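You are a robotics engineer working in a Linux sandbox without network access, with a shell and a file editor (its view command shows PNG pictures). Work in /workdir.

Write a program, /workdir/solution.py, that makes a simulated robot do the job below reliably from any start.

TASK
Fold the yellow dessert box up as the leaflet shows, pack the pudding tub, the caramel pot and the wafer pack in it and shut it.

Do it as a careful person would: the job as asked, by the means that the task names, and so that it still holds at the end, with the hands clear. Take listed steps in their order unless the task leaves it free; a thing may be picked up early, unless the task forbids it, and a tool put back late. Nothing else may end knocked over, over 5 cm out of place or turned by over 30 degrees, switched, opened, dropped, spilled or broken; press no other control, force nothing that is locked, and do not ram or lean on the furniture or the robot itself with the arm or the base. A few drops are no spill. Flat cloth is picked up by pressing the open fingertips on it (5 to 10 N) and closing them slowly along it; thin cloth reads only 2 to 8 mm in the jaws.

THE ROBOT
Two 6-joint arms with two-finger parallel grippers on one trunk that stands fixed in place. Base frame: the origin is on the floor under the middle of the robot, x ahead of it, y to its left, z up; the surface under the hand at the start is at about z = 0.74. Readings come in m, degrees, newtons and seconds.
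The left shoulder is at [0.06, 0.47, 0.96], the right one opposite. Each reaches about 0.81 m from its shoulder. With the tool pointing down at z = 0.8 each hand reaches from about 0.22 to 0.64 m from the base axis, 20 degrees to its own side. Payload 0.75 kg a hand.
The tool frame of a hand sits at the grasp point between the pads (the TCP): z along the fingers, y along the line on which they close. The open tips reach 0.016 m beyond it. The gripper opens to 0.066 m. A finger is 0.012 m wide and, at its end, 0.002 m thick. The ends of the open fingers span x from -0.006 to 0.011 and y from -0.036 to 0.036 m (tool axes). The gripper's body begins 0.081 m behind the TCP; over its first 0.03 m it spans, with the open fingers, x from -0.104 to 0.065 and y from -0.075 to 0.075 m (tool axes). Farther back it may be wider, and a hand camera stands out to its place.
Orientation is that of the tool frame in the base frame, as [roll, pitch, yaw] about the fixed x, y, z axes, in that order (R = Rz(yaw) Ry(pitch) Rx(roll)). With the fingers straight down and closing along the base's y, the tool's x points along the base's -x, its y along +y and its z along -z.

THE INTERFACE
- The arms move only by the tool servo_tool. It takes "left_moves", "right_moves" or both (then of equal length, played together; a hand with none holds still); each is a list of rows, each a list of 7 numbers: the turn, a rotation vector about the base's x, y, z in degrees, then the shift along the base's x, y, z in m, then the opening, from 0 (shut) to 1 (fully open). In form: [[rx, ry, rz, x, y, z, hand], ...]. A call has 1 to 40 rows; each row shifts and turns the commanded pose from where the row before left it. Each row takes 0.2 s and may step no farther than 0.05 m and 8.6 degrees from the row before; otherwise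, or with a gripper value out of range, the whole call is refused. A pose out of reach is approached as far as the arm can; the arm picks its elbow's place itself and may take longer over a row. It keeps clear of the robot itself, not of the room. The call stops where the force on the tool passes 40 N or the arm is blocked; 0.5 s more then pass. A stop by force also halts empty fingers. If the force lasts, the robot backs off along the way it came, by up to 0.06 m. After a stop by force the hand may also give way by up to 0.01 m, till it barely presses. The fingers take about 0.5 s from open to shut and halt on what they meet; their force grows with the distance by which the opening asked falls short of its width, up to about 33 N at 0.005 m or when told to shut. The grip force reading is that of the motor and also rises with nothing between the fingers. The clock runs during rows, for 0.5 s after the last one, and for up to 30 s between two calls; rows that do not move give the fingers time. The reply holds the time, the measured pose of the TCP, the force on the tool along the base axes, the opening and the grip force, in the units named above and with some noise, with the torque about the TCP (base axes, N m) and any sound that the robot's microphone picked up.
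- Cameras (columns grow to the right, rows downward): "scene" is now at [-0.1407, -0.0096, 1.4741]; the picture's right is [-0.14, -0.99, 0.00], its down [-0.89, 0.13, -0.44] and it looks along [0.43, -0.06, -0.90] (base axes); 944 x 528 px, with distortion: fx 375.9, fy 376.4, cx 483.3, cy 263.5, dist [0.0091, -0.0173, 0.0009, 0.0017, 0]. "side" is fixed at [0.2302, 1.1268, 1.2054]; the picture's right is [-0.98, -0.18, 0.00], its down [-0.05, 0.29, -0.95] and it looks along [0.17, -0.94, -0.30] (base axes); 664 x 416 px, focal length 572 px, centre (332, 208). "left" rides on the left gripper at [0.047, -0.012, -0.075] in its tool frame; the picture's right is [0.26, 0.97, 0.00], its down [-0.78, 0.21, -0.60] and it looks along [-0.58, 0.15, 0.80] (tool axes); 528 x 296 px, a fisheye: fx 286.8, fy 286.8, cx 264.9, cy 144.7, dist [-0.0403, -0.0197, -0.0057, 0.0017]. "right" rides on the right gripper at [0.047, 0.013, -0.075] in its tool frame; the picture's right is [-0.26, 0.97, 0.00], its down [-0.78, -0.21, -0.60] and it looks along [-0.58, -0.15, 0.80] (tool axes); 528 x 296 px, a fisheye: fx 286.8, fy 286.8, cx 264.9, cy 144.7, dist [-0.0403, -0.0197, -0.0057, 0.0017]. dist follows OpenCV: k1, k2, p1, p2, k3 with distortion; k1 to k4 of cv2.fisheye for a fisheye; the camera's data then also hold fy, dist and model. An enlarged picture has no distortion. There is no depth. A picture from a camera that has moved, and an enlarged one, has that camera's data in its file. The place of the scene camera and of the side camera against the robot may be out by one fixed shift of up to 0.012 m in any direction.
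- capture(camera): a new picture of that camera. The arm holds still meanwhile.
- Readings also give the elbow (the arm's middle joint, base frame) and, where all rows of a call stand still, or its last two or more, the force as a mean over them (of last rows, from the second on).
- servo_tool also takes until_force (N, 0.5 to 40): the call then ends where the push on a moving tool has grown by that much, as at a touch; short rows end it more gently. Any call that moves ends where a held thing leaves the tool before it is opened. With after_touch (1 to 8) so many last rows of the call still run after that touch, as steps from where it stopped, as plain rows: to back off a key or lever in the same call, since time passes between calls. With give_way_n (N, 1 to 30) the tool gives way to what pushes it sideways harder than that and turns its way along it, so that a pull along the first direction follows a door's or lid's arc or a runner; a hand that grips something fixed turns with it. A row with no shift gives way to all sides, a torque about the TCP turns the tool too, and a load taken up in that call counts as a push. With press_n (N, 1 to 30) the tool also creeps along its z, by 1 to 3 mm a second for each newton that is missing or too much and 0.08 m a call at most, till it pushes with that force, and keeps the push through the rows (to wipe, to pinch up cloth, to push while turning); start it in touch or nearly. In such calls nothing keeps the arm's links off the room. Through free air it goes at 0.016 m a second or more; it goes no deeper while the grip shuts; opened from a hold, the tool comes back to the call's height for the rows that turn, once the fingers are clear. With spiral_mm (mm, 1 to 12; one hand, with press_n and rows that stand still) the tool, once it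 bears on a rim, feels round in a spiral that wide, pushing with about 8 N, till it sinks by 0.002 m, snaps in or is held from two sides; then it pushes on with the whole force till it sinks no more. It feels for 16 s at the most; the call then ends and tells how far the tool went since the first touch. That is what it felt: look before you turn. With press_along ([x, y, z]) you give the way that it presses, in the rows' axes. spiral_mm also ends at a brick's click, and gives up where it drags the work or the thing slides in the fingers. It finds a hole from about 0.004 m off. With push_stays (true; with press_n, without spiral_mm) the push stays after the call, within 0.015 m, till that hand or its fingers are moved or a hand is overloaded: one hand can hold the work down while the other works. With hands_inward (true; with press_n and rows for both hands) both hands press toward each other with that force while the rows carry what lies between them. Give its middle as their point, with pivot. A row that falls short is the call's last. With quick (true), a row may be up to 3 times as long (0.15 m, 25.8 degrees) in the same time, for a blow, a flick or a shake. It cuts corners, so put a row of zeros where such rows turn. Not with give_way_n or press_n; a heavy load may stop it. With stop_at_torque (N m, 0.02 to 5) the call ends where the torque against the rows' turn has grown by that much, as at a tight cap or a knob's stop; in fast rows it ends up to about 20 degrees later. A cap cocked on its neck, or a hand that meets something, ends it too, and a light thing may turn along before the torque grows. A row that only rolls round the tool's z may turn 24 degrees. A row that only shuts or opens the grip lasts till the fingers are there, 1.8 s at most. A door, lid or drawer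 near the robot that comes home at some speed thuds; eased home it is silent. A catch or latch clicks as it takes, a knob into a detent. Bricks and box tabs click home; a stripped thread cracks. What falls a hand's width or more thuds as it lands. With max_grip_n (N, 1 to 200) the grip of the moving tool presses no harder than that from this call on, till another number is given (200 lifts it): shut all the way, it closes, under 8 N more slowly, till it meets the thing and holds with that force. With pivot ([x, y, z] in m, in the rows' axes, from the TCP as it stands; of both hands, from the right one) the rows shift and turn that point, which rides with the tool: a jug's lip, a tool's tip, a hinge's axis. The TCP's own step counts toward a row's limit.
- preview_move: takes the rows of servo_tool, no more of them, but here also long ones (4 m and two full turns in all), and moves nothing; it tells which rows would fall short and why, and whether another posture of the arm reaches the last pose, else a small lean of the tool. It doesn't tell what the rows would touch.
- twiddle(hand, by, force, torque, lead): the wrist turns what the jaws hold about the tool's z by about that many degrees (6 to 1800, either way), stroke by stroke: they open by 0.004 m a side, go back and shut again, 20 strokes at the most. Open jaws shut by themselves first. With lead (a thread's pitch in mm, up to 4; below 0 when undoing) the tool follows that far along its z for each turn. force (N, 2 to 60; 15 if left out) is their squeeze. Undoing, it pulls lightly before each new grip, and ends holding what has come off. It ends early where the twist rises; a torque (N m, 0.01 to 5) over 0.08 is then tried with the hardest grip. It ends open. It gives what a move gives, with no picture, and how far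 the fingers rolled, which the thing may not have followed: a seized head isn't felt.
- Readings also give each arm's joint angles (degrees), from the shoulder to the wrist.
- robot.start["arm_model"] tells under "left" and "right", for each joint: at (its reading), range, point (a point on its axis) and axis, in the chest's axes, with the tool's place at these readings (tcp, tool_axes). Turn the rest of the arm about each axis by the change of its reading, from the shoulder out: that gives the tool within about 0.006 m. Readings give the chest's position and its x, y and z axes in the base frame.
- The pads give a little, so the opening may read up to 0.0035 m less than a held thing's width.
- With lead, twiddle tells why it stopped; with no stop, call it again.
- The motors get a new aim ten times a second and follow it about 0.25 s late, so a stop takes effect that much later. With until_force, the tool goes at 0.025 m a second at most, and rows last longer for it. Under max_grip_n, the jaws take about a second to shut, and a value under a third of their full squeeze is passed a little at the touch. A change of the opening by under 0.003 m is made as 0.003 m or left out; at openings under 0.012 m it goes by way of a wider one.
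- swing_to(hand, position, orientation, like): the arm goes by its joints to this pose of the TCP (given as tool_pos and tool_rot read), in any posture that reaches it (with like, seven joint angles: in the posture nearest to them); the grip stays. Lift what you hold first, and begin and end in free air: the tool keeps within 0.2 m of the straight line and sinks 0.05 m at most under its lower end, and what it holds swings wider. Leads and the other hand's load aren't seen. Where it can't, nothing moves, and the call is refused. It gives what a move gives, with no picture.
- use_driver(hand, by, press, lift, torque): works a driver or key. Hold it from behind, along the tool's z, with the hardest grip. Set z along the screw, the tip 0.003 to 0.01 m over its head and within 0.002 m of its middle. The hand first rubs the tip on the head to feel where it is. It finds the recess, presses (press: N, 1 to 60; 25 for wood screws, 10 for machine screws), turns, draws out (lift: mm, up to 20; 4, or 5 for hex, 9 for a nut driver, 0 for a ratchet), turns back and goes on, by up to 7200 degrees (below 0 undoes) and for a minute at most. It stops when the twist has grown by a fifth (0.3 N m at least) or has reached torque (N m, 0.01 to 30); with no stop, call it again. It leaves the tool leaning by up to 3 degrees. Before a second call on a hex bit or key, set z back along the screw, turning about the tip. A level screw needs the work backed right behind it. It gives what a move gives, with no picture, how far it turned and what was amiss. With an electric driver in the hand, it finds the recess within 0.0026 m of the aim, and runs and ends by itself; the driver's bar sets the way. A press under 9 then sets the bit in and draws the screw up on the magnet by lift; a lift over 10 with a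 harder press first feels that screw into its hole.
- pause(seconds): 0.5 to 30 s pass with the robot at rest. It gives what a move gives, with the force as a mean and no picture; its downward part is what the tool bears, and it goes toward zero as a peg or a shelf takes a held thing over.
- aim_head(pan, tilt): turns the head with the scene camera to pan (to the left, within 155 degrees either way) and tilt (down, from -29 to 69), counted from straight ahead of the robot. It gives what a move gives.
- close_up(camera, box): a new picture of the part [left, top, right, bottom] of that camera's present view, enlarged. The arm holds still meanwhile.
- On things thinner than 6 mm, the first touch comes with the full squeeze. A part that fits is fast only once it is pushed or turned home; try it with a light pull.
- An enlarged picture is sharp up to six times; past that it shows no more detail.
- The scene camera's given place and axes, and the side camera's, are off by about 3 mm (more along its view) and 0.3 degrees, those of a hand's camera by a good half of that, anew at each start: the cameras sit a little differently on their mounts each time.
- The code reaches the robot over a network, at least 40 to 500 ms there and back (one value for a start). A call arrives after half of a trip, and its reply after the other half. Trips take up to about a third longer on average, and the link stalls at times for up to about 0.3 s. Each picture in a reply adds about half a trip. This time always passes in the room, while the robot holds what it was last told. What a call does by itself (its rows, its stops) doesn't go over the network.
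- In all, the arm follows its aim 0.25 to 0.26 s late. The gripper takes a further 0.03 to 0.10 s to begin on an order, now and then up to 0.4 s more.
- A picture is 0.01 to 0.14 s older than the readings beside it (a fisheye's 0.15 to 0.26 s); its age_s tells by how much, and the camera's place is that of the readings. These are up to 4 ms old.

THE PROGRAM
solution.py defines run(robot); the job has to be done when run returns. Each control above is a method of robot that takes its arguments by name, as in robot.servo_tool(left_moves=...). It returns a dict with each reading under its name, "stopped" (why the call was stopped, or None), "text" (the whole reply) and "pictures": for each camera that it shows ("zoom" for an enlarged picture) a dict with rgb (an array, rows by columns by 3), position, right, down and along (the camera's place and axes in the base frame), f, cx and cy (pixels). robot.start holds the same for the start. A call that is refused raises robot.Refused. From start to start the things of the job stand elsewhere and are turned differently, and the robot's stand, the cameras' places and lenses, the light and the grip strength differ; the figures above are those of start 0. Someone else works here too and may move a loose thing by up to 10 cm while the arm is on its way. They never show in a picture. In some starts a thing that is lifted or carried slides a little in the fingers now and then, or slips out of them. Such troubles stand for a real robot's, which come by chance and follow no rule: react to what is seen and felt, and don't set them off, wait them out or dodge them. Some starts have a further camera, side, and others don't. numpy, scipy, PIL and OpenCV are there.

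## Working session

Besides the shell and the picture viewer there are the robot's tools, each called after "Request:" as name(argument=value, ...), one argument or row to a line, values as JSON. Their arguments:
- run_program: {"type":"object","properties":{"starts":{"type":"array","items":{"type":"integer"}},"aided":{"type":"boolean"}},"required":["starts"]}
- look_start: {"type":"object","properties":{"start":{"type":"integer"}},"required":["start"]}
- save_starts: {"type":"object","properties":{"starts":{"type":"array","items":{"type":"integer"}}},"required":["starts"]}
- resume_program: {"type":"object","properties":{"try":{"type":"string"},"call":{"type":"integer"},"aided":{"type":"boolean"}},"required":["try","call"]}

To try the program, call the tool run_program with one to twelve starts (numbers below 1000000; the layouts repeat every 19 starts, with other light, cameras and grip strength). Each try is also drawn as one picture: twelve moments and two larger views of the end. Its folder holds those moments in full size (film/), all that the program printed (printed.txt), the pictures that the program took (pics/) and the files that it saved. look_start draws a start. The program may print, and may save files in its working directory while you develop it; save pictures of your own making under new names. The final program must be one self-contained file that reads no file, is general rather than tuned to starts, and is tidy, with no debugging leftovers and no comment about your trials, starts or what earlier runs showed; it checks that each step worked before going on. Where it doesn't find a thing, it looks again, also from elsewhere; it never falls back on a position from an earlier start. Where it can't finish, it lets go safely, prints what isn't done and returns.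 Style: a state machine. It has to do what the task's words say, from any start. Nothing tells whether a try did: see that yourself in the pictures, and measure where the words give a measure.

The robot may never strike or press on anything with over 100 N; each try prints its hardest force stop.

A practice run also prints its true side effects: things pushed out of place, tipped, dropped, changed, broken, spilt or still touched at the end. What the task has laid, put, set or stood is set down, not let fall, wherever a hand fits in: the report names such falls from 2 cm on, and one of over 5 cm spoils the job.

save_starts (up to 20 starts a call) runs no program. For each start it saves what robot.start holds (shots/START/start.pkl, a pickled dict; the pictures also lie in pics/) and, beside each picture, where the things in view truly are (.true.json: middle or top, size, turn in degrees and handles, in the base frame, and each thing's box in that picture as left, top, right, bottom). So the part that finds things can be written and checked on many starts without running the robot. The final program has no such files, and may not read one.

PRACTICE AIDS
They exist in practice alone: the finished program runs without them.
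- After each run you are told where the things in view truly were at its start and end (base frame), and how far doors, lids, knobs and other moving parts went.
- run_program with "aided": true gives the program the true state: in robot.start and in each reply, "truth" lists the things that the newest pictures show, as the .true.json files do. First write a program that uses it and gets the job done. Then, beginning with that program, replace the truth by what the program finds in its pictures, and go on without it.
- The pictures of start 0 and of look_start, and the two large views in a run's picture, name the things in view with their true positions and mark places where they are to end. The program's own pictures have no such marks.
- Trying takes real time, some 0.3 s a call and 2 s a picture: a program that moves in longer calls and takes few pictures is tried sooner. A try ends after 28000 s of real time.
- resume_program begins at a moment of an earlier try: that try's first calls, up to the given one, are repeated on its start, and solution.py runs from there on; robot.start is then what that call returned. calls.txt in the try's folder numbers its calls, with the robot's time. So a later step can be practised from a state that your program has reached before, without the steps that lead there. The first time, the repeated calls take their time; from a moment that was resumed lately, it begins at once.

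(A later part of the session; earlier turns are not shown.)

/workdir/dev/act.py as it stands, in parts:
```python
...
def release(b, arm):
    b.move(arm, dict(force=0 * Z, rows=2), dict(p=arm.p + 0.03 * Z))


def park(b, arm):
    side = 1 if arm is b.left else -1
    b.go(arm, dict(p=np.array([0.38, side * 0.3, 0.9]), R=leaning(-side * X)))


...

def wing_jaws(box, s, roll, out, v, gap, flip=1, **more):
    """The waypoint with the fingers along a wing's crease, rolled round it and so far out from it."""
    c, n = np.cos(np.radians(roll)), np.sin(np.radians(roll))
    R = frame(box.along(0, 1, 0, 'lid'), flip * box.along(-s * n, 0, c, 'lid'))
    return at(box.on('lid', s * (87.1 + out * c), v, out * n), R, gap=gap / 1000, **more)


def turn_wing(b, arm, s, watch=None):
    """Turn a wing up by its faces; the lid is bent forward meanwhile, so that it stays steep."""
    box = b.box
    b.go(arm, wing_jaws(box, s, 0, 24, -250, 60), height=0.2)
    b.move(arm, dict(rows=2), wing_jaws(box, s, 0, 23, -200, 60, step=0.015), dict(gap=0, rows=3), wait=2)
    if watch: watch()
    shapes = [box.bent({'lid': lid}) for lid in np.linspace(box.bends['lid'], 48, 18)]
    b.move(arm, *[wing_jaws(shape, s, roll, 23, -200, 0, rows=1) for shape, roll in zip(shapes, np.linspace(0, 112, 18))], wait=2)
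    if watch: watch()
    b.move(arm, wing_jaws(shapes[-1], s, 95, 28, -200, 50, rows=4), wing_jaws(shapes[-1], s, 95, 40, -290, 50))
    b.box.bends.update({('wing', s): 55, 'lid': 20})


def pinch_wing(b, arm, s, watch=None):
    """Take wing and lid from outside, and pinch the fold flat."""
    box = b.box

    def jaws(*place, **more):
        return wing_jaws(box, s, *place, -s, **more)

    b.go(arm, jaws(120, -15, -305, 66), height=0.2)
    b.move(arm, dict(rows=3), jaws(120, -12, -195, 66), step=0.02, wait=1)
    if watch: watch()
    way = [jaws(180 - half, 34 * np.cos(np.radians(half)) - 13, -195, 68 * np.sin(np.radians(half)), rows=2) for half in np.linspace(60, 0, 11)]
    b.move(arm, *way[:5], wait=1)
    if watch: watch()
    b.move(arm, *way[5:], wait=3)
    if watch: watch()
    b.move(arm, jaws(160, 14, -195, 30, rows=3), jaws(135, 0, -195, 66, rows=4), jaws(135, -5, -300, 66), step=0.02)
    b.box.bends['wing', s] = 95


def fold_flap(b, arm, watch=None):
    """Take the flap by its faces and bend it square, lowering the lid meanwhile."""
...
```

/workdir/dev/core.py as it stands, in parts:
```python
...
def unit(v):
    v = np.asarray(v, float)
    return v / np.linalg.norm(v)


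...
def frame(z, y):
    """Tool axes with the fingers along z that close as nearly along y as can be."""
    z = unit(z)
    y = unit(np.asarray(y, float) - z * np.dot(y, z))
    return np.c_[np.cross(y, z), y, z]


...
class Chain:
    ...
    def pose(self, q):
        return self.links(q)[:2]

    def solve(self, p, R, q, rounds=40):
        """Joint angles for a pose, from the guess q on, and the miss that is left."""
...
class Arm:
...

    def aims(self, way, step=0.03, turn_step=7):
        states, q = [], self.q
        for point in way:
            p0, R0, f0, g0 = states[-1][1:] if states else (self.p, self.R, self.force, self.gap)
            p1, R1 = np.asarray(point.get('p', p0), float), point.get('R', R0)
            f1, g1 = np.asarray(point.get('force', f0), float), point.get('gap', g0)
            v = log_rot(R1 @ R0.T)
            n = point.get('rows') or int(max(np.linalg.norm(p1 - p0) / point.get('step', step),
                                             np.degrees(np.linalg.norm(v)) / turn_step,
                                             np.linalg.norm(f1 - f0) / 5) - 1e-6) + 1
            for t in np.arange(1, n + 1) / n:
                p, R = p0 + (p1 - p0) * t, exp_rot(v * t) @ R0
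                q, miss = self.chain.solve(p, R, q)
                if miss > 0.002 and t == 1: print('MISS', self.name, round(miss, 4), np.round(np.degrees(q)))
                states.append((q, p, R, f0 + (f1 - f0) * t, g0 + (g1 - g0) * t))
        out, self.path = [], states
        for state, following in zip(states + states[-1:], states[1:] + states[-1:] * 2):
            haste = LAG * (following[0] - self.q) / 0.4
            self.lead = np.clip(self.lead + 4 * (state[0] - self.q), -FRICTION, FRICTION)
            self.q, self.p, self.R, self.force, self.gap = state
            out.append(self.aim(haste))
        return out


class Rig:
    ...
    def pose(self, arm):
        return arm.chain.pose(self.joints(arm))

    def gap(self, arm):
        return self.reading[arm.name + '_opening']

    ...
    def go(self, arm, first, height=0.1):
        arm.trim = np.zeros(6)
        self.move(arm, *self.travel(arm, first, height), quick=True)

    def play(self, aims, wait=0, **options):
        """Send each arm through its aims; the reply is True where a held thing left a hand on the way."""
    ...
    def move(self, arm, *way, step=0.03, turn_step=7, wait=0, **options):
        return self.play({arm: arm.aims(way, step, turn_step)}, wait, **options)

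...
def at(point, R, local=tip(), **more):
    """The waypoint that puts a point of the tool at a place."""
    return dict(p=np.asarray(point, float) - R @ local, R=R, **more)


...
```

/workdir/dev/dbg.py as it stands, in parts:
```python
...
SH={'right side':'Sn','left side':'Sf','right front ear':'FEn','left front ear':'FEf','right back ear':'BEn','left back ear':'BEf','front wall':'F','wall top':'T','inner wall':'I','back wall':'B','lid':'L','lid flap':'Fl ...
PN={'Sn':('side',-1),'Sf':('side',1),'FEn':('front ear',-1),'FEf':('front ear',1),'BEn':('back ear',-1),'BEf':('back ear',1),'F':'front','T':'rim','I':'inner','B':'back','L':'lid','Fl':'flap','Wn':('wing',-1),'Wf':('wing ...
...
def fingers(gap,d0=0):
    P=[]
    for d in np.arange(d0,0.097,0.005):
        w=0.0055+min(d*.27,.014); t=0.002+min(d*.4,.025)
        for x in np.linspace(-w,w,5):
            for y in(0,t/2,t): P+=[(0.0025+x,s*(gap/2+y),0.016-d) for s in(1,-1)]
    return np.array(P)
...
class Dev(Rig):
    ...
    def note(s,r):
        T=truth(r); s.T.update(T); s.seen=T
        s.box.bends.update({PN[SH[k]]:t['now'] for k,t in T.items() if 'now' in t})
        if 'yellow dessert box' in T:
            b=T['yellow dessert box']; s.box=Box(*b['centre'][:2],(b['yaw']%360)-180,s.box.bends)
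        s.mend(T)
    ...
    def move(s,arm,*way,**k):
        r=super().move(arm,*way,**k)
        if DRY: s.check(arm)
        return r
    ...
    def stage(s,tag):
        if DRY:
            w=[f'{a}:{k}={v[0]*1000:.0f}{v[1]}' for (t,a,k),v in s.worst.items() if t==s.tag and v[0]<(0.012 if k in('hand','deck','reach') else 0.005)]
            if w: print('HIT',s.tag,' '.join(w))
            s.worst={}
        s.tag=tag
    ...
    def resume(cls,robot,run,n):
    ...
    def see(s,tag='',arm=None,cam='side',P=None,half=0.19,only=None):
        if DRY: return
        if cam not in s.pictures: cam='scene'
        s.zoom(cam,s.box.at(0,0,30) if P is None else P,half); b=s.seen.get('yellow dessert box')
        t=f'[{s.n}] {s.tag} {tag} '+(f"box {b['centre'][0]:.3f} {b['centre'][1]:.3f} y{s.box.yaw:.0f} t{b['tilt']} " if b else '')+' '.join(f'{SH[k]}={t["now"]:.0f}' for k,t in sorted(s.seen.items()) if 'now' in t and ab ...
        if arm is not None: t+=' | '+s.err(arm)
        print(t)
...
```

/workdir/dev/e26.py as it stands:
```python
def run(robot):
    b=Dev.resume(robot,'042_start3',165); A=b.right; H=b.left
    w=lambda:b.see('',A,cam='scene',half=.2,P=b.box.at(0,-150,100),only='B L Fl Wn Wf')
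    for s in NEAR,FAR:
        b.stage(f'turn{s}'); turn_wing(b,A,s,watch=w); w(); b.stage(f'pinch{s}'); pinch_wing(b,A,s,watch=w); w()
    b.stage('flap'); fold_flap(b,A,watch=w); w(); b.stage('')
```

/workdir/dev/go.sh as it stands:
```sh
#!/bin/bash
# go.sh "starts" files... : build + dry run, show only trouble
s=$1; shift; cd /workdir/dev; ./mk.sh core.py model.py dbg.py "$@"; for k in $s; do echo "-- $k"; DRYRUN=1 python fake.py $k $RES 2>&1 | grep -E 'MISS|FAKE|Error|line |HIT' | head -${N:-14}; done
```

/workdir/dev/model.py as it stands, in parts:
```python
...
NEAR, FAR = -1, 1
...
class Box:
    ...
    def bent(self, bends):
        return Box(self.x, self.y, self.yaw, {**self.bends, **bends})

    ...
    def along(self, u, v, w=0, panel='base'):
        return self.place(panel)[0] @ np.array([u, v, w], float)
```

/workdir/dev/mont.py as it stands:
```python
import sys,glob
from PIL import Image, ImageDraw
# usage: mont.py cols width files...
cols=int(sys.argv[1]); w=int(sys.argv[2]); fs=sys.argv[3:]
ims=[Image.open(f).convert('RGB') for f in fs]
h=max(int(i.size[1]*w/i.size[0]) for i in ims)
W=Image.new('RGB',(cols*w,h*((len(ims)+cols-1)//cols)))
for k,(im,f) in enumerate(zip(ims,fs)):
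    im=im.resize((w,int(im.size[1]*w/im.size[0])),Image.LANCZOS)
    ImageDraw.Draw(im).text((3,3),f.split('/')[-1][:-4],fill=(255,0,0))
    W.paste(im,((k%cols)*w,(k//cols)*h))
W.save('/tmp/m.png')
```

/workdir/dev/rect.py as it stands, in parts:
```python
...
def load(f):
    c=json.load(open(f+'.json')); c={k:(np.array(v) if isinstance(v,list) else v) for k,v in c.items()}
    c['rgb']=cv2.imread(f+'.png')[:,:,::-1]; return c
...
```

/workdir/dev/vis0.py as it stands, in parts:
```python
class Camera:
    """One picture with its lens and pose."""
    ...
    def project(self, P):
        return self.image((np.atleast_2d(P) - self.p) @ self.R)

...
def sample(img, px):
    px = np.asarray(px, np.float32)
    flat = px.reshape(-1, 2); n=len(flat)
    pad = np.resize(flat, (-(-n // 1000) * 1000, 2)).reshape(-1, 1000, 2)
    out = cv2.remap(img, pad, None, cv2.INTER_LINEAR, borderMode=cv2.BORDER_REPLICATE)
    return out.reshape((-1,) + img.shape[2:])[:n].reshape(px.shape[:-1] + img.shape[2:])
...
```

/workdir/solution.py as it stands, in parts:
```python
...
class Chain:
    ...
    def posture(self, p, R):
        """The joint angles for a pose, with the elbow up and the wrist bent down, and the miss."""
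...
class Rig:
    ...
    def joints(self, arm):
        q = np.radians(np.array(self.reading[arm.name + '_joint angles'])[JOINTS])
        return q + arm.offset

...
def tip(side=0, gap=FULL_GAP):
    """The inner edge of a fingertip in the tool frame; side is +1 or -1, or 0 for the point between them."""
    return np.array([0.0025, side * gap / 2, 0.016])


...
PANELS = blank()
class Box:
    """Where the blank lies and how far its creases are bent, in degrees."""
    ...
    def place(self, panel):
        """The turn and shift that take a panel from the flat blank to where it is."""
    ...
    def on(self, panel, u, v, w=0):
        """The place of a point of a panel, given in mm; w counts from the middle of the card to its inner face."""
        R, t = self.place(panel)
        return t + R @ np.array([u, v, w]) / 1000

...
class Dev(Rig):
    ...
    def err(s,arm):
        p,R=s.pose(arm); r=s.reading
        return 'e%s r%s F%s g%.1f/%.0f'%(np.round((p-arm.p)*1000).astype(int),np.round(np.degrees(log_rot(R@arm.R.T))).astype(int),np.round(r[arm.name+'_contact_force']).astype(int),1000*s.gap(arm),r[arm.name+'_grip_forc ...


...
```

View /tmp/m.png

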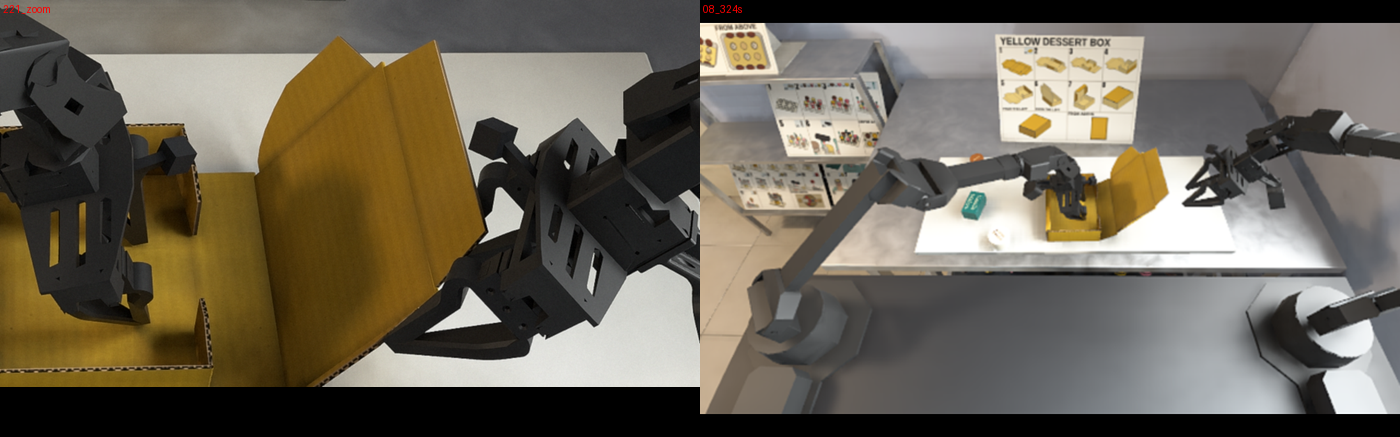

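```bash
cd /workdir/dev; cat > an15.py <<'EOF'
import json,sys,cv2,numpy as np
exec(open('core.py').read()); exec(open('model.py').read()); exec(open('dbg.py').read()); exec(open('vis0.py').read())
outs=[]
for run,n,pic,plane in(('044_start3',176,'222','xz'),('044_start3',174,'220','xz'),('042_start3',172,'216','yz')):
    import glob
    b=Dev.resume(None,run,n); p,R=b.pose(b.right)
    f=f'/workdir/runs/{run}/pics/{pic}_zoom'; c=json.load(open(f+'.json')); c['rgb']=cv2.imread(f+'.png'); cam=Camera(c)
    d=R.T@unit(cam.p-p); print(np.round(d,2), b.gap(b.right))
    a,z=np.meshgrid(np.arange(-70,70,.25),np.arange(25,-125,-.25))
    L=np.stack([a,0*a+np.sign(d[1])*(b.gap(b.right)*500+6),z],-1) if plane=='xz' else np.stack([0*a+2.5,a,z],-1)
    im=sample(c['rgb'],cam.project(L.reshape(-1,3)/1000@R.T+p).reshape(a.shape+(2,))); im=np.clip(255*(im/255)**.55,0,255).astype(np.uint8)
    for k in range(-60,70,20): cv2.line(im,((k+70)*4,0),((k+70)*4,600),(255,0,0),1); cv2.putText(im,str(k),((k+70)*4,12),0,.4,(0,0,255))
    for k in range(20,-125,-20): cv2.line(im,(0,(25-k)*4),(560,(25-k)*4),(255,0,0),1); cv2.putText(im,str(k),(0,(25-k)*4),0,.4,(0,0,255))
    outs.append(im)
cv2.imwrite('/tmp/m.png',np.hstack(outs))
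EOF
ls ../runs/044_start3/pics | grep png | tr '\n' ' '; python an15.py
```

```text
210_zoom.png 213_zoom.png 215_zoom.png 217_zoom.png 220_zoom.png 222_zoom.png 224_zoom.png 227_zoom.png 230_zoom.png [-0.55 -0.8  -0.23] 0.0
[ 0.03 -0.97 -0.23] 0.0398
[ 0.97  0.02 -0.25] 0.0196
```

View /tmp/m.png

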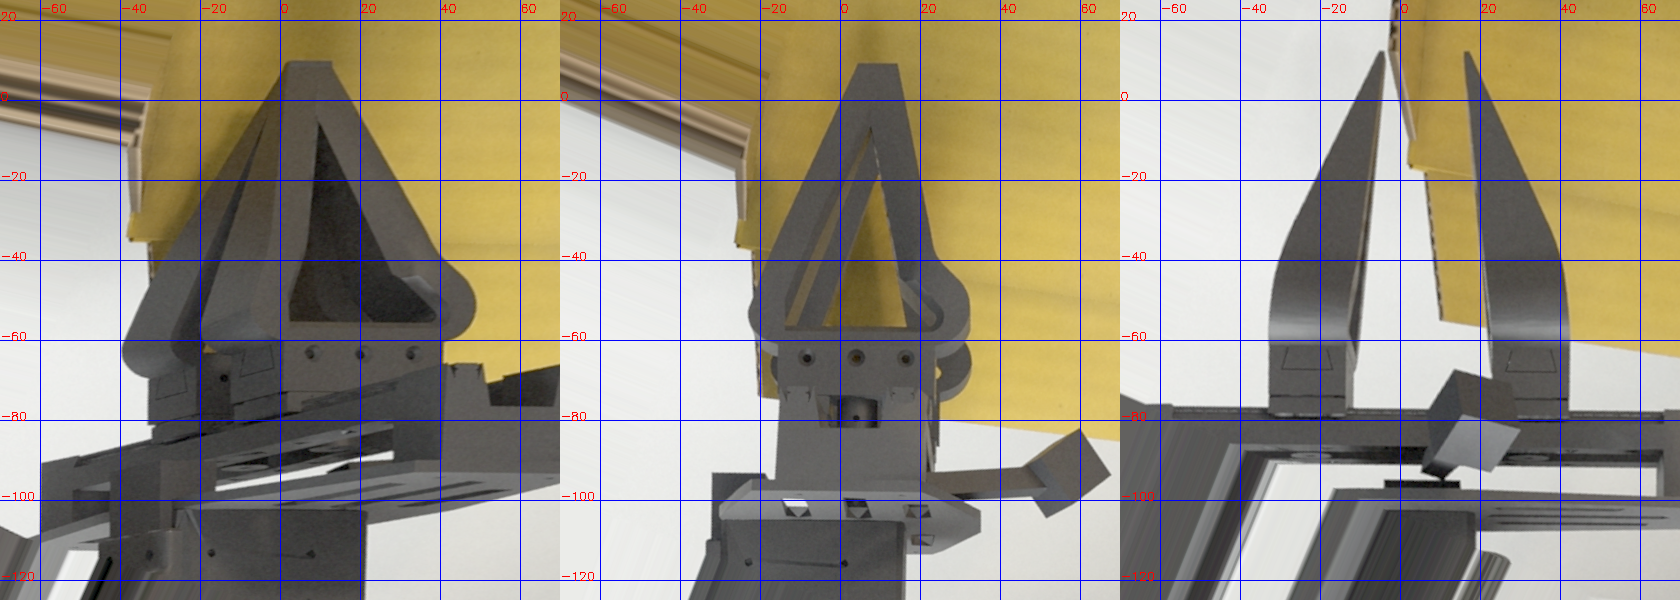

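```bash
cd /workdir/dev
python - <<'EOF'
s=open('dbg.py').read()
s=s.replace("w=0.0055+min(d*.27,.014); t=0.002+min(d*.4,.025)","w=0.0055+min(d*.34,.0215)-.007*(d>.072); t=0.002+min(d*.37,.019)")
s=s.replace("        s.box.bends.update({PN[SH[k]]:t['now'] for k,t in T.items() if 'now' in t})\n","        s.box=s.box.bent({PN[SH[k]]:t['now'] for k,t in T.items() if 'now' in t})\n")
open('dbg.py','w').write(s)
s=open('act.py').read()
s=s.replace("def wing_jaws(box, s, roll, out, v, gap, flip=1, **more):","def wing_jaws(box, s, roll, out, v, gap, flip=1, slant=0, **more):")
s=s.replace("R = frame(box.along(0, 1, 0, 'lid'), flip *","R = frame(box.along(s * c * slant, 1, n * slant, 'lid'), flip *")
s=s.replace("return wing_jaws(box, s, *place, -s, **more)","return wing_jaws(box, s, *place, -s, 0.34, **more)")
s=s.replace("""    b.go(arm, jaws(120, -15, -305, 66), height=0.2)
    b.move(arm, dict(rows=3), jaws(120, -12, -195, 66), step=0.02, wait=1)""","""    b.go(arm, jaws(120, -18, -305, 66), height=0.2)
    b.move(arm, dict(rows=2), jaws(120, -14, -190, 66), step=0.02, wait=1)""")
s=s.replace("jaws(180 - half, 34 * np.cos(np.radians(half)) - 13, -195, 68 * np.sin(np.radians(half)), rows=2)","jaws(180 - half, 33 * np.cos(np.radians(half)) - 5.5, -190, 66 * np.sin(np.radians(half)), rows=2)")
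s=s.replace("jaws(160, 14, -195, 30, rows=3), jaws(135, 0, -195, 66, rows=4), jaws(135, -5, -300, 66)","jaws(160, 22, -190, 28, rows=3), jaws(135, 5, -190, 66, rows=4), jaws(135, -5, -300, 66)")
open('act.py','w').write(s)
EOF
cat > e26.py <<'EOF'
def run(robot):
    b=Dev.resume(robot,'045_start3',172); A=b.right; H=b.left
    w=lambda:b.see('',A,cam='scene',half=.2,P=b.box.at(0,-150,100),only='B L Fl Wn Wf')
    for s in NEAR,FAR:
        if s==FAR: b.stage(f'turn{s}'); turn_wing(b,A,s,watch=w); w()
        b.stage(f'pinch{s}'); pinch_wing(b,A,s,watch=w); w()
    b.stage('flap'); fold_flap(b,A,watch=w); w(); b.stage('')
EOF
RES="045_start3 172" ./go.sh 3 act.py e26.py
```

```text
-- 3
HIT pinch-1 r:wrist=1@-61,-160,101/135 r:flap=0@-75,-155,105/69 r:lid=1@-63,-156,104/107
HIT turn1 r:lid=4@118,-161,111/-4
HIT pinch1 r:flap=0@86,-150,105/32 r:lid=1@74,-152,104/8
HIT flap r:flap=1@9,-199,125/41 r:lid=0@9,-199,107/49
```

```bash
cd /workdir/dev; cat > an16.py <<'EOF'
import runpy,numpy as np,os
os.environ['DRYRUN']='1'
M=runpy.run_path('/workdir/solution.py'); globals().update(M)
b=Dev.resume(None,'045_start3',172); c=b.right.chain
for x,y in((0.40,-0.035),(0.42,-0.035),(0.42,0.0)):
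  for B,L in((34,20),(30,12),(34,32)):
    box=Box(x,y,0,dict(back=B,lid=L))
    for s in(-1,1):
      print(x,y,B+L,s,[np.round(np.degrees(c.posture(**{k:v for k,v in wing_jaws(box,s,r,o,-190,0,-s,0.34).items() if k in'pR'})[0][3:])).astype(int).tolist() for r,o in((120,-14),(150,23),(180,27))])
EOF
python an16.py
```

```text
0.4 -0.035 54 -1 [[109, 42, 49], [113, 26, 84], [98, 14, 131]]
0.4 -0.035 54 1 [[59, 68, 38], [51, 73, 19], [41, 75, -3]]
0.4 -0.035 42 -1 [[115, 61, 33], [124, 47, 67], [125, 33, 99]]
0.4 -0.035 42 1 [[70, 74, 24], [62, 76, 4], [52, 75, -18]]
0.4 -0.035 66 -1 [[87, 26, 78], [62, 13, 138], [8, 15, -137]]
0.4 -0.035 66 1 [[46, 66, 53], [39, 73, 35], [30, 79, 12]]
0.42 -0.035 54 -1 [[105, 42, 52], [107, 27, 88], [91, 15, 136]]
0.42 -0.035 54 1 [[58, 70, 40], [50, 75, 21], [40, 78, -1]]
0.42 -0.035 42 -1 [[112, 60, 36], [120, 46, 70], [120, 33, 103]]
0.42 -0.035 42 1 [[69, 75, 27], [61, 78, 7], [51, 77, -16]]
0.42 -0.035 66 -1 [[83, 27, 81], [60, 15, 138], [12, 16, -144]]
0.42 -0.035 66 1 [[45, 69, 55], [38, 76, 36], [29, 82, 13]]
0.42 0.0 54 -1 [[110, 39, 53], [111, 23, 90], [88, 12, 143]]
0.42 0.0 54 1 [[59, 68, 43], [51, 74, 25], [41, 77, 3]]
0.42 0.0 42 -1 [[119, 58, 37], [126, 43, 70], [126, 30, 103]]
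0.42 0.0 42 1 [[71, 73, 29], [62, 76, 10], [52, 76, -13]]
0.42 0.0 66 -1 [[83, 24, 85], [51, 14, 151], [4, 17, -132]]
0.42 0.0 66 1 [[45, 68, 59], [38, 77, 40], [30, 83, 17]]
```

```bash
cd /workdir/dev; python - <<'EOF'
s=open('act.py').read()
s=s.replace("""    def jaws(*place, **more):
        return wing_jaws(box, s, *place, -s, 0.34, **more)""","""    def jaws(roll, *place, **more):
        return wing_jaws(box, s, roll, *place, -s, 0.34 * (180 - roll) / 60, **more)""")
s=s.replace("33 * np.cos(np.radians(half)) - 5.5, -190,","33 * np.cos(np.radians(half)) - 12 + half / 9, -190,")
s=s.replace("jaws(160, 22, -190, 28, rows=3)","jaws(160, 18, -190, 28, rows=3)").replace("box.bends['lid'], 48, 18)","box.bends['lid'], 44, 18)")
open('act.py','w').write(s)
EOF
RES="045_start3 172" ./go.sh 3 act.py e26.py
```

```text
-- 3
HIT pinch-1 r:flap=0@-64,-157,105/143 r:lid=0@-62,-161,102/163
HIT turn1 r:lid=4@118,-161,111/-4
HIT pinch1 r:flap=0@75,-153,105/7 r:lid=0@74,-156,102/-7
HIT flap r:flap=1@9,-199,125/41 r:lid=0@9,-199,107/49
```

Request:
resume_program(
  try="045_start3",
  call=172,
  aided=true,
)

```text
start 3: the program ran to its end; ended at 387 s after 32 calls; force stops 0; side effects: gift box is still touched; picture: runs/046_start3/film.png
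truly, at the start (base frame, m): yellow dessert box middle [0.445, -0.038, 0.757], turned -179.0 degrees; pudding tub middle [0.307, 0.147, 0.772], turned -135.0 degrees; yellow dessert box inside top [0.445, -0.04, 0.759], turned -179.0 degrees; caramel pot middle [0.568, 0.239, 0.772], turned 138.0 degrees; wafer pack middle [0.409, 0.225, 0.772], turned 167.0 degrees; yellow dessert box right side middle [0.329, -0.039, 0.757], turned to 0.0 degrees (shut 90.0, open 0.0); yellow dessert box right back ear middle [0.33, -0.13, 0.757], turned to 0.0 degrees (shut 90.0, open 0.0); yellow dessert box back wall middle [0.446, -0.129, 0.757], turned to -0.0 degrees (shut 90.0, open 0.0); yellow dessert box right front ear middle [0.328, 0.053, 0.757], turned to -0.0 degrees (shut 90.0, open 0.0); white prep board middle [0.445, -0.04, 0.748], turned -89.0 degrees; yellow dessert box right lid wing middle [0.342, -0.218, 0.757], turned to 0.0 degrees (shut 90.0, open 0.0); yellow dessert box front wall middle [0.444, 0.053, 0.757], turned to -0.0 degrees (shut 90.0, open 0.0); yellow dessert box wall top middle [0.444, 0.08, 0.757], turned to -0.0 degrees (shut 90.0, open 0.0); yellow dessert box lid middle [0.447, -0.214, 0.757], turned to 0.0 degrees (shut 90.0, open 0.0); yellow dessert box inner wall middle [0.443, 0.107, 0.757], turned to 0.0 degrees (shut 90.0, open 0.0); yellow dessert box left side middle [0.561, -0.037, 0.757], turned to 0.0 degrees (shut 90.0, open 0.0)
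truly, at the end (base frame, m): yellow dessert box middle [0.401, -0.033, 0.757], turned -175.0 degrees; pudding tub middle [0.307, 0.147, 0.772], turned -135.0 degrees; yellow dessert box inside top [0.401, -0.035, 0.759], turned -175.0 degrees; caramel pot middle [0.568, 0.239, 0.772], turned 138.0 degrees; wafer pack middle [0.409, 0.225, 0.772], turned 167.0 degrees; white prep board middle [0.445, -0.04, 0.748], turned -89.0 degrees; yellow dessert box back wall middle [0.409, -0.123, 0.76], turned to 7.2 degrees (shut 90.0, open 0.0); yellow dessert box lid flap middle [0.42, -0.246, 0.857], turned to 47.7 degrees (shut 90.0, open 0.0); yellow dessert box right back ear middle [0.342, -0.102, 0.782], turned to 88.9 degrees (shut 90.0, open 0.0); yellow dessert box left back ear middle [0.472, -0.093, 0.782], turned to 83.1 degrees (shut 90.0, open 0.0); yellow dessert box inner wall middle [0.396, 0.026, 0.783], turned to 95.0 degrees (shut 90.0, open 0.0); yellow dessert box front wall middle [0.395, 0.034, 0.782], turned to 89.4 degrees (shut 90.0, open 0.0); yellow dessert box wall top middle [0.396, 0.03, 0.806], turned to 84.1 degrees (shut 90.0, open 0.0); yellow dessert box right side middle [0.31, -0.041, 0.782], turned to 89.0 degrees (shut 90.0, open 0.0); yellow dessert box left side middle [0.493, -0.025, 0.782], turned to 88.9 degrees (shut 90.0, open 0.0); yellow dessert box lid middle [0.416, -0.196, 0.801], turned to 30.2 degrees (shut 90.0, open 0.0)
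truly, parts that move: yellow dessert box right side turns from 90 (shut) to 0 (open) degrees: 0 at the start, 0 to 89 on the way, 89 at the end; yellow dessert box right back ear turns from 90 (shut) to 0 (open) degrees: 0 at the start, 0 to 88.9 on the way, 88.9 at the end; yellow dessert box back wall turns from 90 (shut) to 0 (open) degrees: -0 at the start, -0 to 34.4 on the way, 7.2 at the end; yellow dessert box right front ear turns from 90 (shut) to 0 (open) degrees: -0 at the start, -0 to 89.6 on the way, 89.6 at the end; yellow dessert box right lid wing turns from 90 (shut) to 0 (open) degrees: 0 at the start, -0.6 to 109.3 on the way, 11.1 at the end; yellow dessert box front wall turns from 90 (shut) to 0 (open) degrees: -0 at the start, -0 to 89.4 on the way, 89.4 at the end; yellow dessert box wall top turns from 90 (shut) to 0 (open) degrees: -0 at the start, -0 to 84.2 on the way, 84.1 at the end; yellow dessert box lid turns from 90 (shut) to 0 (open) degrees: 0 at the start, 0 to 58.9 on the way, 30.2 at the end
[175] pinch-1  box 0.401 -0.035 y2 t0 L=52 Fl=-2 Wn=27 | e[ 9 -5  1] r[ 1  0 -2] F[-3 -6  8] g65.5/0
[177] pinch-1  box 0.404 -0.031 y4 t0 B=5 L=65 Fl=-2 Wn=40 | e[-7  4  1] r[1 0 1] F[-10  -6   4] g40.1/3
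[179] pinch-1  box 0.404 -0.030 y5 t0 B=3 L=59 Fl=-3 Wn=11 | e[-2 -6 -6] r[-1  1  0] F[-10 -10   6] g3.2/24
[181] pinch-1  box 0.404 -0.030 y5 t0 B=16 L=31 Fl=-3 | e[-1 -2 -3] r[0 0 1] F[ 0  0 -5] g65.6/0
[184] turn1  box 0.404 -0.030 y5 t0 B=16 | e[ 0  1 -1] r[0 0 0] F[-12  -3   2] g2.0/24
[186] turn1  box 0.404 -0.030 y5 t0 B=14 Wf=111 L=42 Fl=-16 | e[ 1 -6 -5] r[-1  0  0] F[11  3 -1] g2.0/24
[188] turn1  box 0.404 -0.030 y5 t0 B=16 L=31 Fl=-3 | e[-2 -3 -5] r[-1  0  0] F[ 2  1 -5] g50.0/0
[191] pinch1  box 0.404 -0.030 y5 t0 B=16 Wf=56 L=31 | e[ 1  0 -3] r[0 0 0] F[-10  -2   3] g66.0/0
[193] pinch1  box 0.404 -0.030 y5 t0 B=18 Wf=103 L=27 | e[ 4 -6 -5] r[ 0  0 -1] F[13  2 -6] g37.2/1
[195] pinch1  box 0.403 -0.031 y4 t0 B=14 Wf=172 L=33 Fl=-2 | e[ 4 -3 -1] r[ 0  0 -1] F[12  4  1] g4.9/16
[197] pinch1  box 0.403 -0.031 y4 t0 B=15 L=31 Fl=-2 | e[-1 -4 -4] r[-1  0  0] F[-1 -1 -6] g66.0/0
[200] flap  box 0.403 -0.031 y4 t0 B=14 L=30 | e[ 0 -1 -4] r[0 0 0] F[-3  0  3] g2.0/25
[202] flap  box 0.402 -0.033 y5 t0 B=7 L=28 Fl=91 | e[ 0  1 -1] r[0 0 1] F[-5 -6  2] g2.0/24
[204] flap  box 0.401 -0.033 y5 t0 B=7 L=30 Fl=48 | e[-3 -1 -3] r[0 0 0] F[-8 -9  0] g66.0/0
```

```bash
cd /workdir/dev; ls ../runs/046_start3/film/ | tr '\n' ' '; python mont.py 3 620 $(ls ../runs/046_start3/pics/*zoom*.png | sed -n '1,3p;8,10p'); sed -n '170,176p' ../runs/046_start3/calls.txt
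```

```text
00_307s.png 01_307s.png 02_324s.png 03_324s.png 04_342s.png 05_342s.png 06_363s.png 07_363s.png 08_384s.png 09_384s.png 10_387s.png 11_387s.png 170 318.8 s close_up
171 321.2 s servo_tool
172 321.3 s close_up
173 324.3 s servo_tool
174 326.9 s servo_tool
175 327.0 s close_up
176 330.2 s servo_tool
```

View /tmp/m.png

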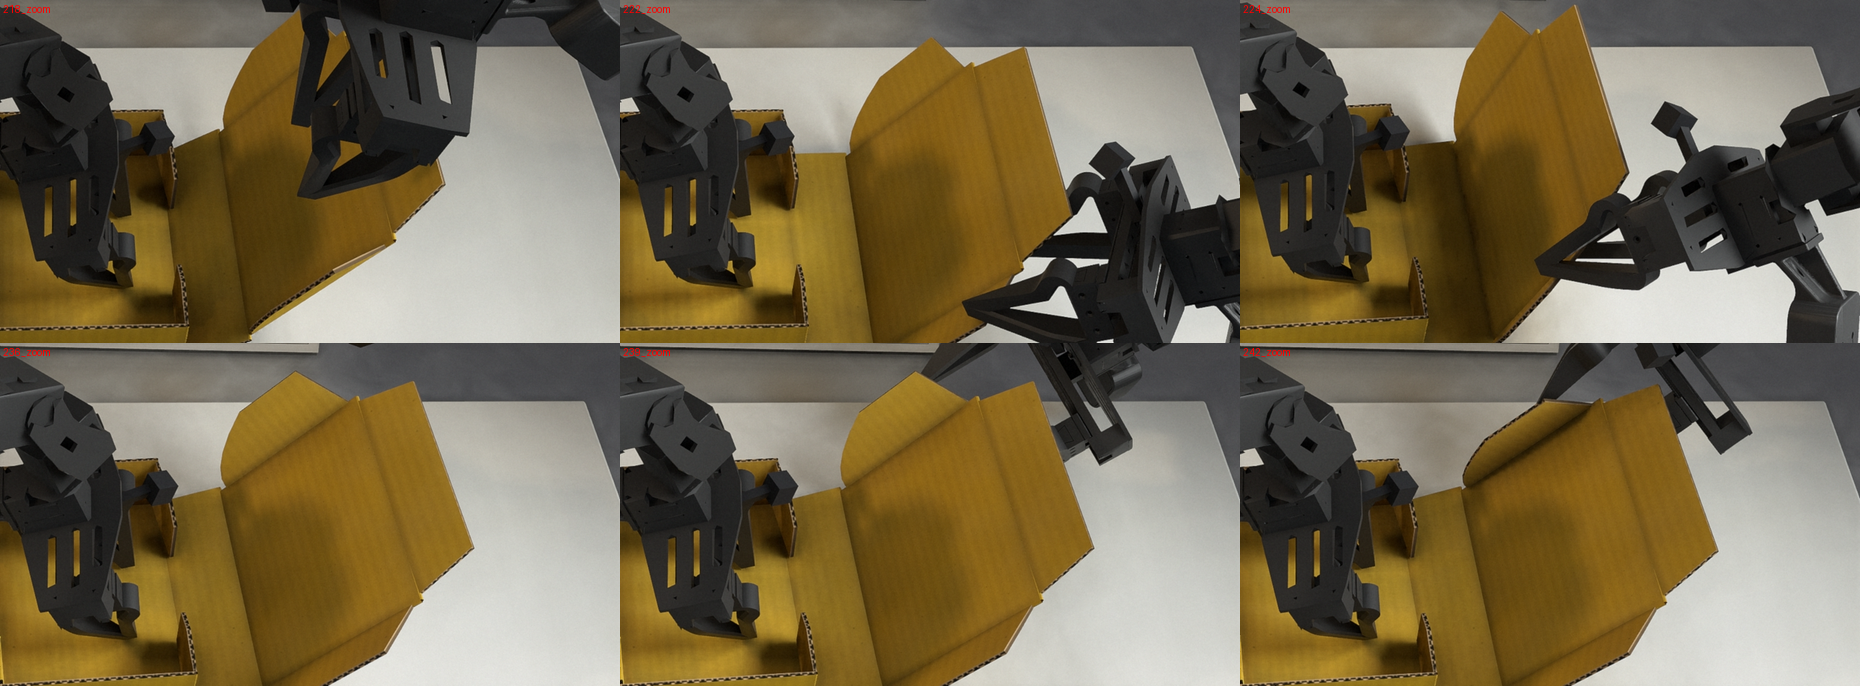

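```bash
cd /workdir/dev; cat > an16.py <<'EOF'
import runpy,numpy as np,os
os.environ['DRYRUN']='1'
M=runpy.run_path('/workdir/solution.py'); globals().update(M)
b0=Dev.resume(None,'045_start3',172); box=b0.box; Rl,tl=box.place('lid')
for run,n in(('045_start3',172),('046_start3',173),('046_start3',174),('046_start3',188),('046_start3',189),('046_start3',190)):
    b=Dev.resume(None,run,n); A=b.right
    if n==188: Rl,tl=b.box.place('lid')
    p,R=b.pose(A); g=b.gap(A)
    print(n,np.round(np.degrees(A.q)),np.round(np.degrees(b.joints(A)-A.q),1),b.err(A),[np.round(1000*Rl.T@(p+R@l-tl)) for l in(tip(1,g),tip(-1,g),np.array([.03,g/2,-.045]))])
print(box.bends)
EOF
python an16.py
```

```text
172 [ 47.   6. 100.   9.  66. 138.] [ 0.1 -0.2  0.7 -0.2 -0.3 -0.2] e[-2 -2 -2] r[0 0 0] F[ 0  0 -5] g50.2/0 [array([ -63., -260.,   96.]), array([-113., -258.,  101.]), array([ -61., -304.,  146.])]
173 [  8. -10. 143.  70.  54.  81.] [-0.3  1.2  0.2  1.4  0.1 -1.6] e[ 2  0 -4] r[1 0 0] F[2 0 3] g66.0/0 [array([ -66., -302.,  -34.]), array([-123., -302.,   -1.]), array([ -63., -368.,  -30.])]
174 [ 25.  12. 144. 103.  42.  52.] [-1.5  0.4 -0.2  1.4  0.5 -1.1] e[ 9 -5  1] r[ 1  0 -2] F[-3 -6  8] g65.5/0 [array([ -57., -194.,  -33.]), array([-112., -193.,    1.]), array([ -55., -261.,  -29.])]
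188 [ 22.  28.  75.  30.  71. -87.] [-0.  -0.2  1.1 -0.4 -0.7 -0.5] e[-2 -3 -5] r[-1  0  0] F[ 2  1 -5] g50.0/0 [array([  57., -275.,   71.]), array([ 107., -274.,   75.]), array([  60., -341.,   59.])]
189 [ 2. 42. 74. 57. 88. 37.] [ 0.1  0.3  0.2  0.3 -0.1 -0.4] e[-1  1 -3] r[0 0 0] F[-2  0  2] g66.0/0 [array([ 124., -302.,    0.]), array([  67., -302.,  -33.]), array([ 121., -369.,    5.])]
190 [11. 51. 75. 62. 76. 33.] [-0.1  0.5 -0.3  0.2 -0.  -0.2] e[ 1  0 -3] r[0 0 0] F[-10  -2   3] g66.0/0 [array([ 123., -188.,    2.]), array([  66., -188.,  -31.]), array([ 120., -255.,    8.])]
{('side', -1): 89.0, ('back ear', -1): 88.9, 'back': 34.4, ('front ear', -1): 89.6, ('wing', -1): 55.8, 'front': 89.4, 'rim': 84.2, 'lid': 20, 'inner': 94.9, ('side', 1): 88.9, ('back ear', 1): 83.9, ('front ear', 1): 91.1, ('wing', 1): 10.2, 'flap': -18.0}
```

```bash
cd /workdir/dev; cat > an17.py <<'EOF'
import runpy,numpy as np,os,cv2,json
os.environ['DRYRUN']='1'
M=runpy.run_path('/workdir/solution.py'); globals().update(M); exec(open('vis0.py').read())
def draw(im,cam,box,k=1):
    for n,(_,_,_,poly) in PANELS.items():
        cv2.polylines(im,[np.int32(k*(cam.project([box.on(n,*p) for p in poly])+.5)*16)],True,(255,0,0),1,cv2.LINE_AA,4)
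b0=Dev.resume(None,'045_start3',172); out=[]
c=json.load(open('/workdir/runs/046_start3/pics/218_zoom.json')); c['rgb']=cv2.imread('/workdir/runs/046_start3/pics/218_zoom.png'); im=c['rgb'].copy(); draw(im,Camera(c),b0.box.bent({'flap':0})); out.append(cv2.resize(im,None,fx=500/im.shape[0],fy=500/im.shape[0]))
c=dict(b0.pictures['scene']); im=cv2.imread('/workdir/runs/046_start3/film/02_324s.png'); print(im.shape,c['rgb'].shape); k=3*im.shape[1]/c['rgb'].shape[1]; im=cv2.resize(im,None,fx=3,fy=3,interpolation=cv2.INTER_CUBIC); draw(im,Camera(c),b0.box.bent({'flap':0}),k)
H,W=im.shape[:2]; im=im[int(H*.25):int(H*.65),int(W*.45):int(W*.85)]; out.append(cv2.resize(im,None,fx=500/im.shape[0],fy=500/im.shape[0]))
cv2.imwrite('/tmp/m.png',np.hstack(out))
EOF
python an17.py
```

```text
(400, 640, 3) (528, 944, 0)
```

View /tmp/m.png

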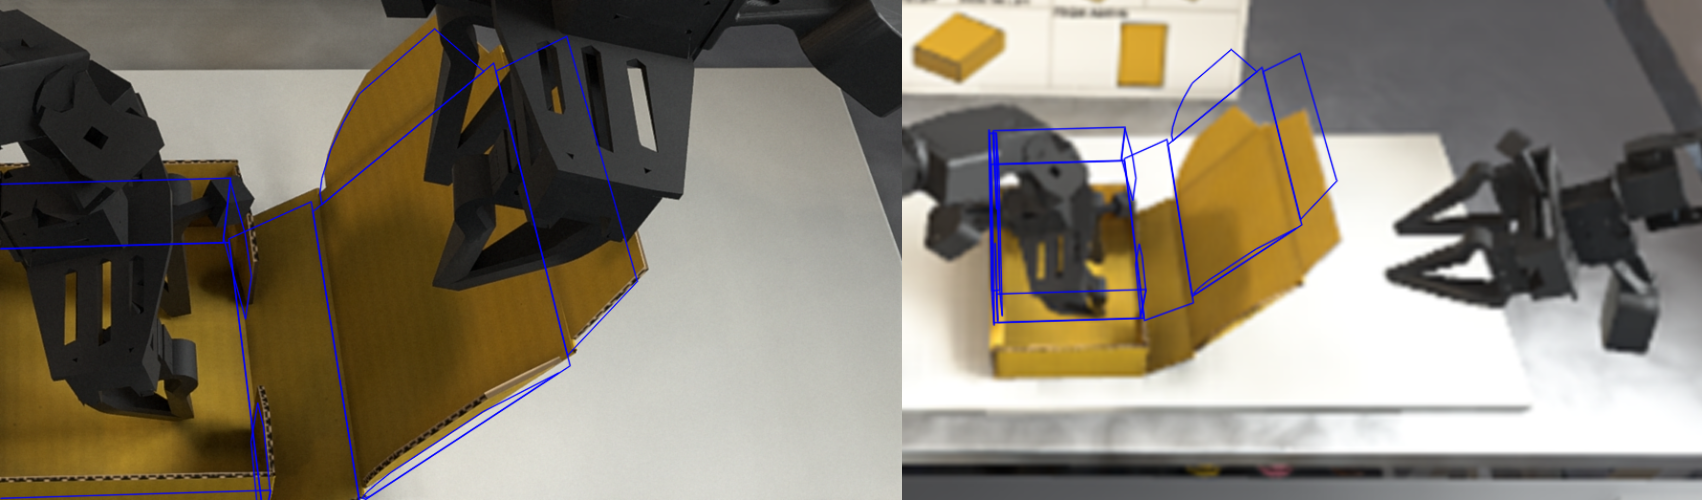

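```bash
cd /workdir/dev; python - <<'EOF'
s=open('core.py').read()
s=s.replace("def aims(self, way, step=0.03, turn_step=7):","def aims(self, way, step=0.03, turn_step=7, roll_step=2):")
s=s.replace("""np.linalg.norm(f1 - f0) / 5) - 1e-6) + 1
""","""np.linalg.norm(f1 - f0) / 5) - 1e-6) + 1
            n = max(n, round(np.degrees(abs(self.chain.solve(p1, R1, q)[0][3] - q[3])) / roll_step))
""")
s=s.replace("return self.play({arm: arm.aims(way, step, turn_step)}, wait, **options)","return self.play({arm: arm.aims(way, step, turn_step, 9 if options.get('quick') else 2)}, wait, **options)")
open('core.py','w').write(s)
s=open('act.py').read()
s=s.replace("    b.move(arm, dict(rows=2), jaws(120, -14, -190, 66), step=0.02, wait=1)","""    b.move(arm, dict(rows=2), jaws(120, -18, -260, 66), step=0.02)
    if watch: watch()
    b.move(arm, jaws(120, -16, -220, 66), step=0.02)
    if watch: watch()
    b.move(arm, jaws(120, -14, -190, 66), step=0.02, wait=1)""")
open('act.py','w').write(s)
EOF
cat > e26.py <<'EOF'
def run(robot):
    b=Dev.resume(robot,'045_start3',172); A=b.right; H=b.left
    w=lambda:b.see('',A,cam='scene',half=.16,P=b.box.at(-40,-170,120),only='B L Fl Wn Wf')
    b.stage(f'pinch'); pinch_wing(b,A,NEAR,watch=w); w()
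    b.stage('')
EOF
RES="045_start3 172" ./go.sh 3 act.py e26.py
```

```text
-- 3
HIT pinch r:flap=0@-64,-157,105/143 r:lid=0@-62,-161,102/163
```

Request:
resume_program(
  try="045_start3",
  call=172,
  aided=true,
)

```text
start 3: the program ran to its end; ended at 348 s after 14 calls; force stops 0; side effects: gift box is still touched; picture: runs/047_start3/film.png
truly, at the start (base frame, m): yellow dessert box middle [0.445, -0.038, 0.757], turned -179.0 degrees; pudding tub middle [0.307, 0.147, 0.772], turned -135.0 degrees; yellow dessert box inside top [0.445, -0.04, 0.759], turned -179.0 degrees; caramel pot middle [0.568, 0.239, 0.772], turned 138.0 degrees; wafer pack middle [0.409, 0.225, 0.772], turned 167.0 degrees; yellow dessert box right side middle [0.329, -0.039, 0.757], turned to 0.0 degrees (shut 90.0, open 0.0); yellow dessert box right back ear middle [0.33, -0.13, 0.757], turned to 0.0 degrees (shut 90.0, open 0.0); yellow dessert box back wall middle [0.446, -0.129, 0.757], turned to -0.0 degrees (shut 90.0, open 0.0); yellow dessert box right front ear middle [0.328, 0.053, 0.757], turned to -0.0 degrees (shut 90.0, open 0.0); white prep board middle [0.445, -0.04, 0.748], turned -89.0 degrees; yellow dessert box right lid wing middle [0.342, -0.218, 0.757], turned to 0.0 degrees (shut 90.0, open 0.0); yellow dessert box front wall middle [0.444, 0.053, 0.757], turned to -0.0 degrees (shut 90.0, open 0.0); yellow dessert box wall top middle [0.444, 0.08, 0.757], turned to -0.0 degrees (shut 90.0, open 0.0); yellow dessert box lid middle [0.447, -0.214, 0.757], turned to 0.0 degrees (shut 90.0, open 0.0); yellow dessert box inner wall middle [0.443, 0.107, 0.757], turned to 0.0 degrees (shut 90.0, open 0.0); yellow dessert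 box left side middle [0.561, -0.037, 0.757], turned to 0.0 degrees (shut 90.0, open 0.0)
truly, at the end (base frame, m): yellow dessert box middle [0.403, -0.032, 0.757], turned -176.0 degrees; pudding tub middle [0.307, 0.147, 0.772], turned -135.0 degrees; yellow dessert box inside top [0.403, -0.034, 0.759], turned -176.0 degrees; caramel pot middle [0.568, 0.239, 0.772], turned 138.0 degrees; wafer pack middle [0.409, 0.225, 0.772], turned 167.0 degrees; white prep board middle [0.445, -0.04, 0.748], turned -89.0 degrees; yellow dessert box back wall middle [0.409, -0.118, 0.771], turned to 33.8 degrees (shut 90.0, open 0.0); yellow dessert box right back ear middle [0.343, -0.101, 0.782], turned to 88.9 degrees (shut 90.0, open 0.0); yellow dessert box left back ear middle [0.473, -0.093, 0.782], turned to 83.7 degrees (shut 90.0, open 0.0); yellow dessert box inner wall middle [0.398, 0.028, 0.783], turned to 95.0 degrees (shut 90.0, open 0.0); yellow dessert box front wall middle [0.397, 0.035, 0.782], turned to 89.4 degrees (shut 90.0, open 0.0); yellow dessert box wall top middle [0.398, 0.031, 0.806], turned to 84.2 degrees (shut 90.0, open 0.0); yellow dessert box right side middle [0.311, -0.039, 0.782], turned to 89.0 degrees (shut 90.0, open 0.0); yellow dessert box left side middle [0.494, -0.025, 0.782], turned to 88.9 degrees (shut 90.0, open 0.0); yellow dessert box right front ear middle [0.335, 0.026, 0.782], turned to 89.6 degrees (shut 90.0, open 0.0); yellow dessert box lid flap middle [0.418, -0.224, 0.897], turned to -4.8 degrees (shut 90.0, open 0.0)
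truly, parts that move: yellow dessert box right side turns from 90 (shut) to 0 (open) degrees: 0 at the start, 0 to 89 on the way, 89 at the end; yellow dessert box right back ear turns from 90 (shut) to 0 (open) degrees: 0 at the start, 0 to 88.9 on the way, 88.9 at the end; yellow dessert box back wall turns from 90 (shut) to 0 (open) degrees: -0 at the start, -0 to 39 on the way, 33.8 at the end; yellow dessert box right front ear turns from 90 (shut) to 0 (open) degrees: -0 at the start, -0 to 89.6 on the way, 89.6 at the end; yellow dessert box right lid wing turns from 90 (shut) to 0 (open) degrees: 0 at the start, 0 to 172 on the way, 172 at the end; yellow dessert box front wall turns from 90 (shut) to 0 (open) degrees: -0 at the start, -0 to 89.4 on the way, 89.4 at the end; yellow dessert box wall top turns from 90 (shut) to 0 (open) degrees: -0 at the start, -0 to 84.2 on the way, 84.2 at the end; yellow dessert box lid turns from 90 (shut) to 0 (open) degrees: 0 at the start, 0 to 26.9 on the way, 26.9 at the end
[175] pinch  box 0.401 -0.035 y2 t0 B=34 L=20 Fl=-2 Wn=56 | e[ 0 -1 -4] r[0 1 0] F[0 0 3] g66.0/0
[177] pinch  box 0.401 -0.035 y2 t0 B=34 L=20 Fl=-2 Wn=56 | e[ 1 -1 -4] r[0 0 0] F[-5 -2  3] g66.0/0
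[179] pinch  box 0.401 -0.035 y2 t0 B=34 L=20 Wn=56 | e[ 1 -1 -5] r[ 0  0 -1] F[-6 -3  4] g66.0/0
[181] pinch  box 0.401 -0.034 y2 t0 B=39 L=17 Wn=97 | e[-7  3 -4] r[0 0 1] F[-2 -1 -4] g39.3/1
[183] pinch  box 0.403 -0.032 y4 t0 B=28 L=27 Wn=172 | e[-7 -1 -6] r[0 0 2] F[-7 -6  5] g3.7/24
[186] pinch  box 0.403 -0.032 y4 t0 B=34 L=20 Fl=-5 | e[ 0 -2 -1] r[0 0 0] F[-1 -1 -4] g66.0/0
```

```bash
cd /workdir/dev
python - <<'EOF'
s=open('act.py').read()
s=s.replace("""    b.move(arm, dict(rows=2), jaws(120, -18, -260, 66), step=0.02)
    if watch: watch()
    b.move(arm, jaws(120, -16, -220, 66), step=0.02)
    if watch: watch()
    b.move(arm, jaws(120, -14, -190, 66), step=0.02, wait=1)
    if watch: watch()""","""    b.move(arm, dict(rows=2), jaws(120, -18, -260, 66), dict(rows=2), jaws(120, -14, -190, 66), step=0.012, wait=1)""")
open('act.py','w').write(s)
EOF
cat > e26.py <<'EOF'
def run(robot):
    b=Dev.resume(robot,'047_start3',186); A=b.right; H=b.left; b.box.bends['wing',-1]=93
    w=lambda:b.see('',A,cam='scene',half=.2,P=b.box.at(0,-150,100),only='B L Fl Wn Wf')
    b.stage(f'turn'); turn_wing(b,A,FAR); w()
    b.stage(f'pinch'); pinch_wing(b,A,FAR,watch=w); w()
    b.stage('flap'); fold_flap(b,A,watch=w); w(); park(b,A); release(b,H); park(b,H); w(); b.see(); b.stage('')
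EOF
RES="047_start3 186" ./go.sh 3 act.py e26.py
```

```text
-- 3
HIT turn r:flap=5@123,-158,109/-5 r:lid=4@123,-158,109/-5
HIT pinch r:flap=0@87,-148,105/25 r:lid=0@79,-155,101/-8
HIT flap r:flap=0@16,-199,117/43 r:lid=0@16,-198,104/48
```

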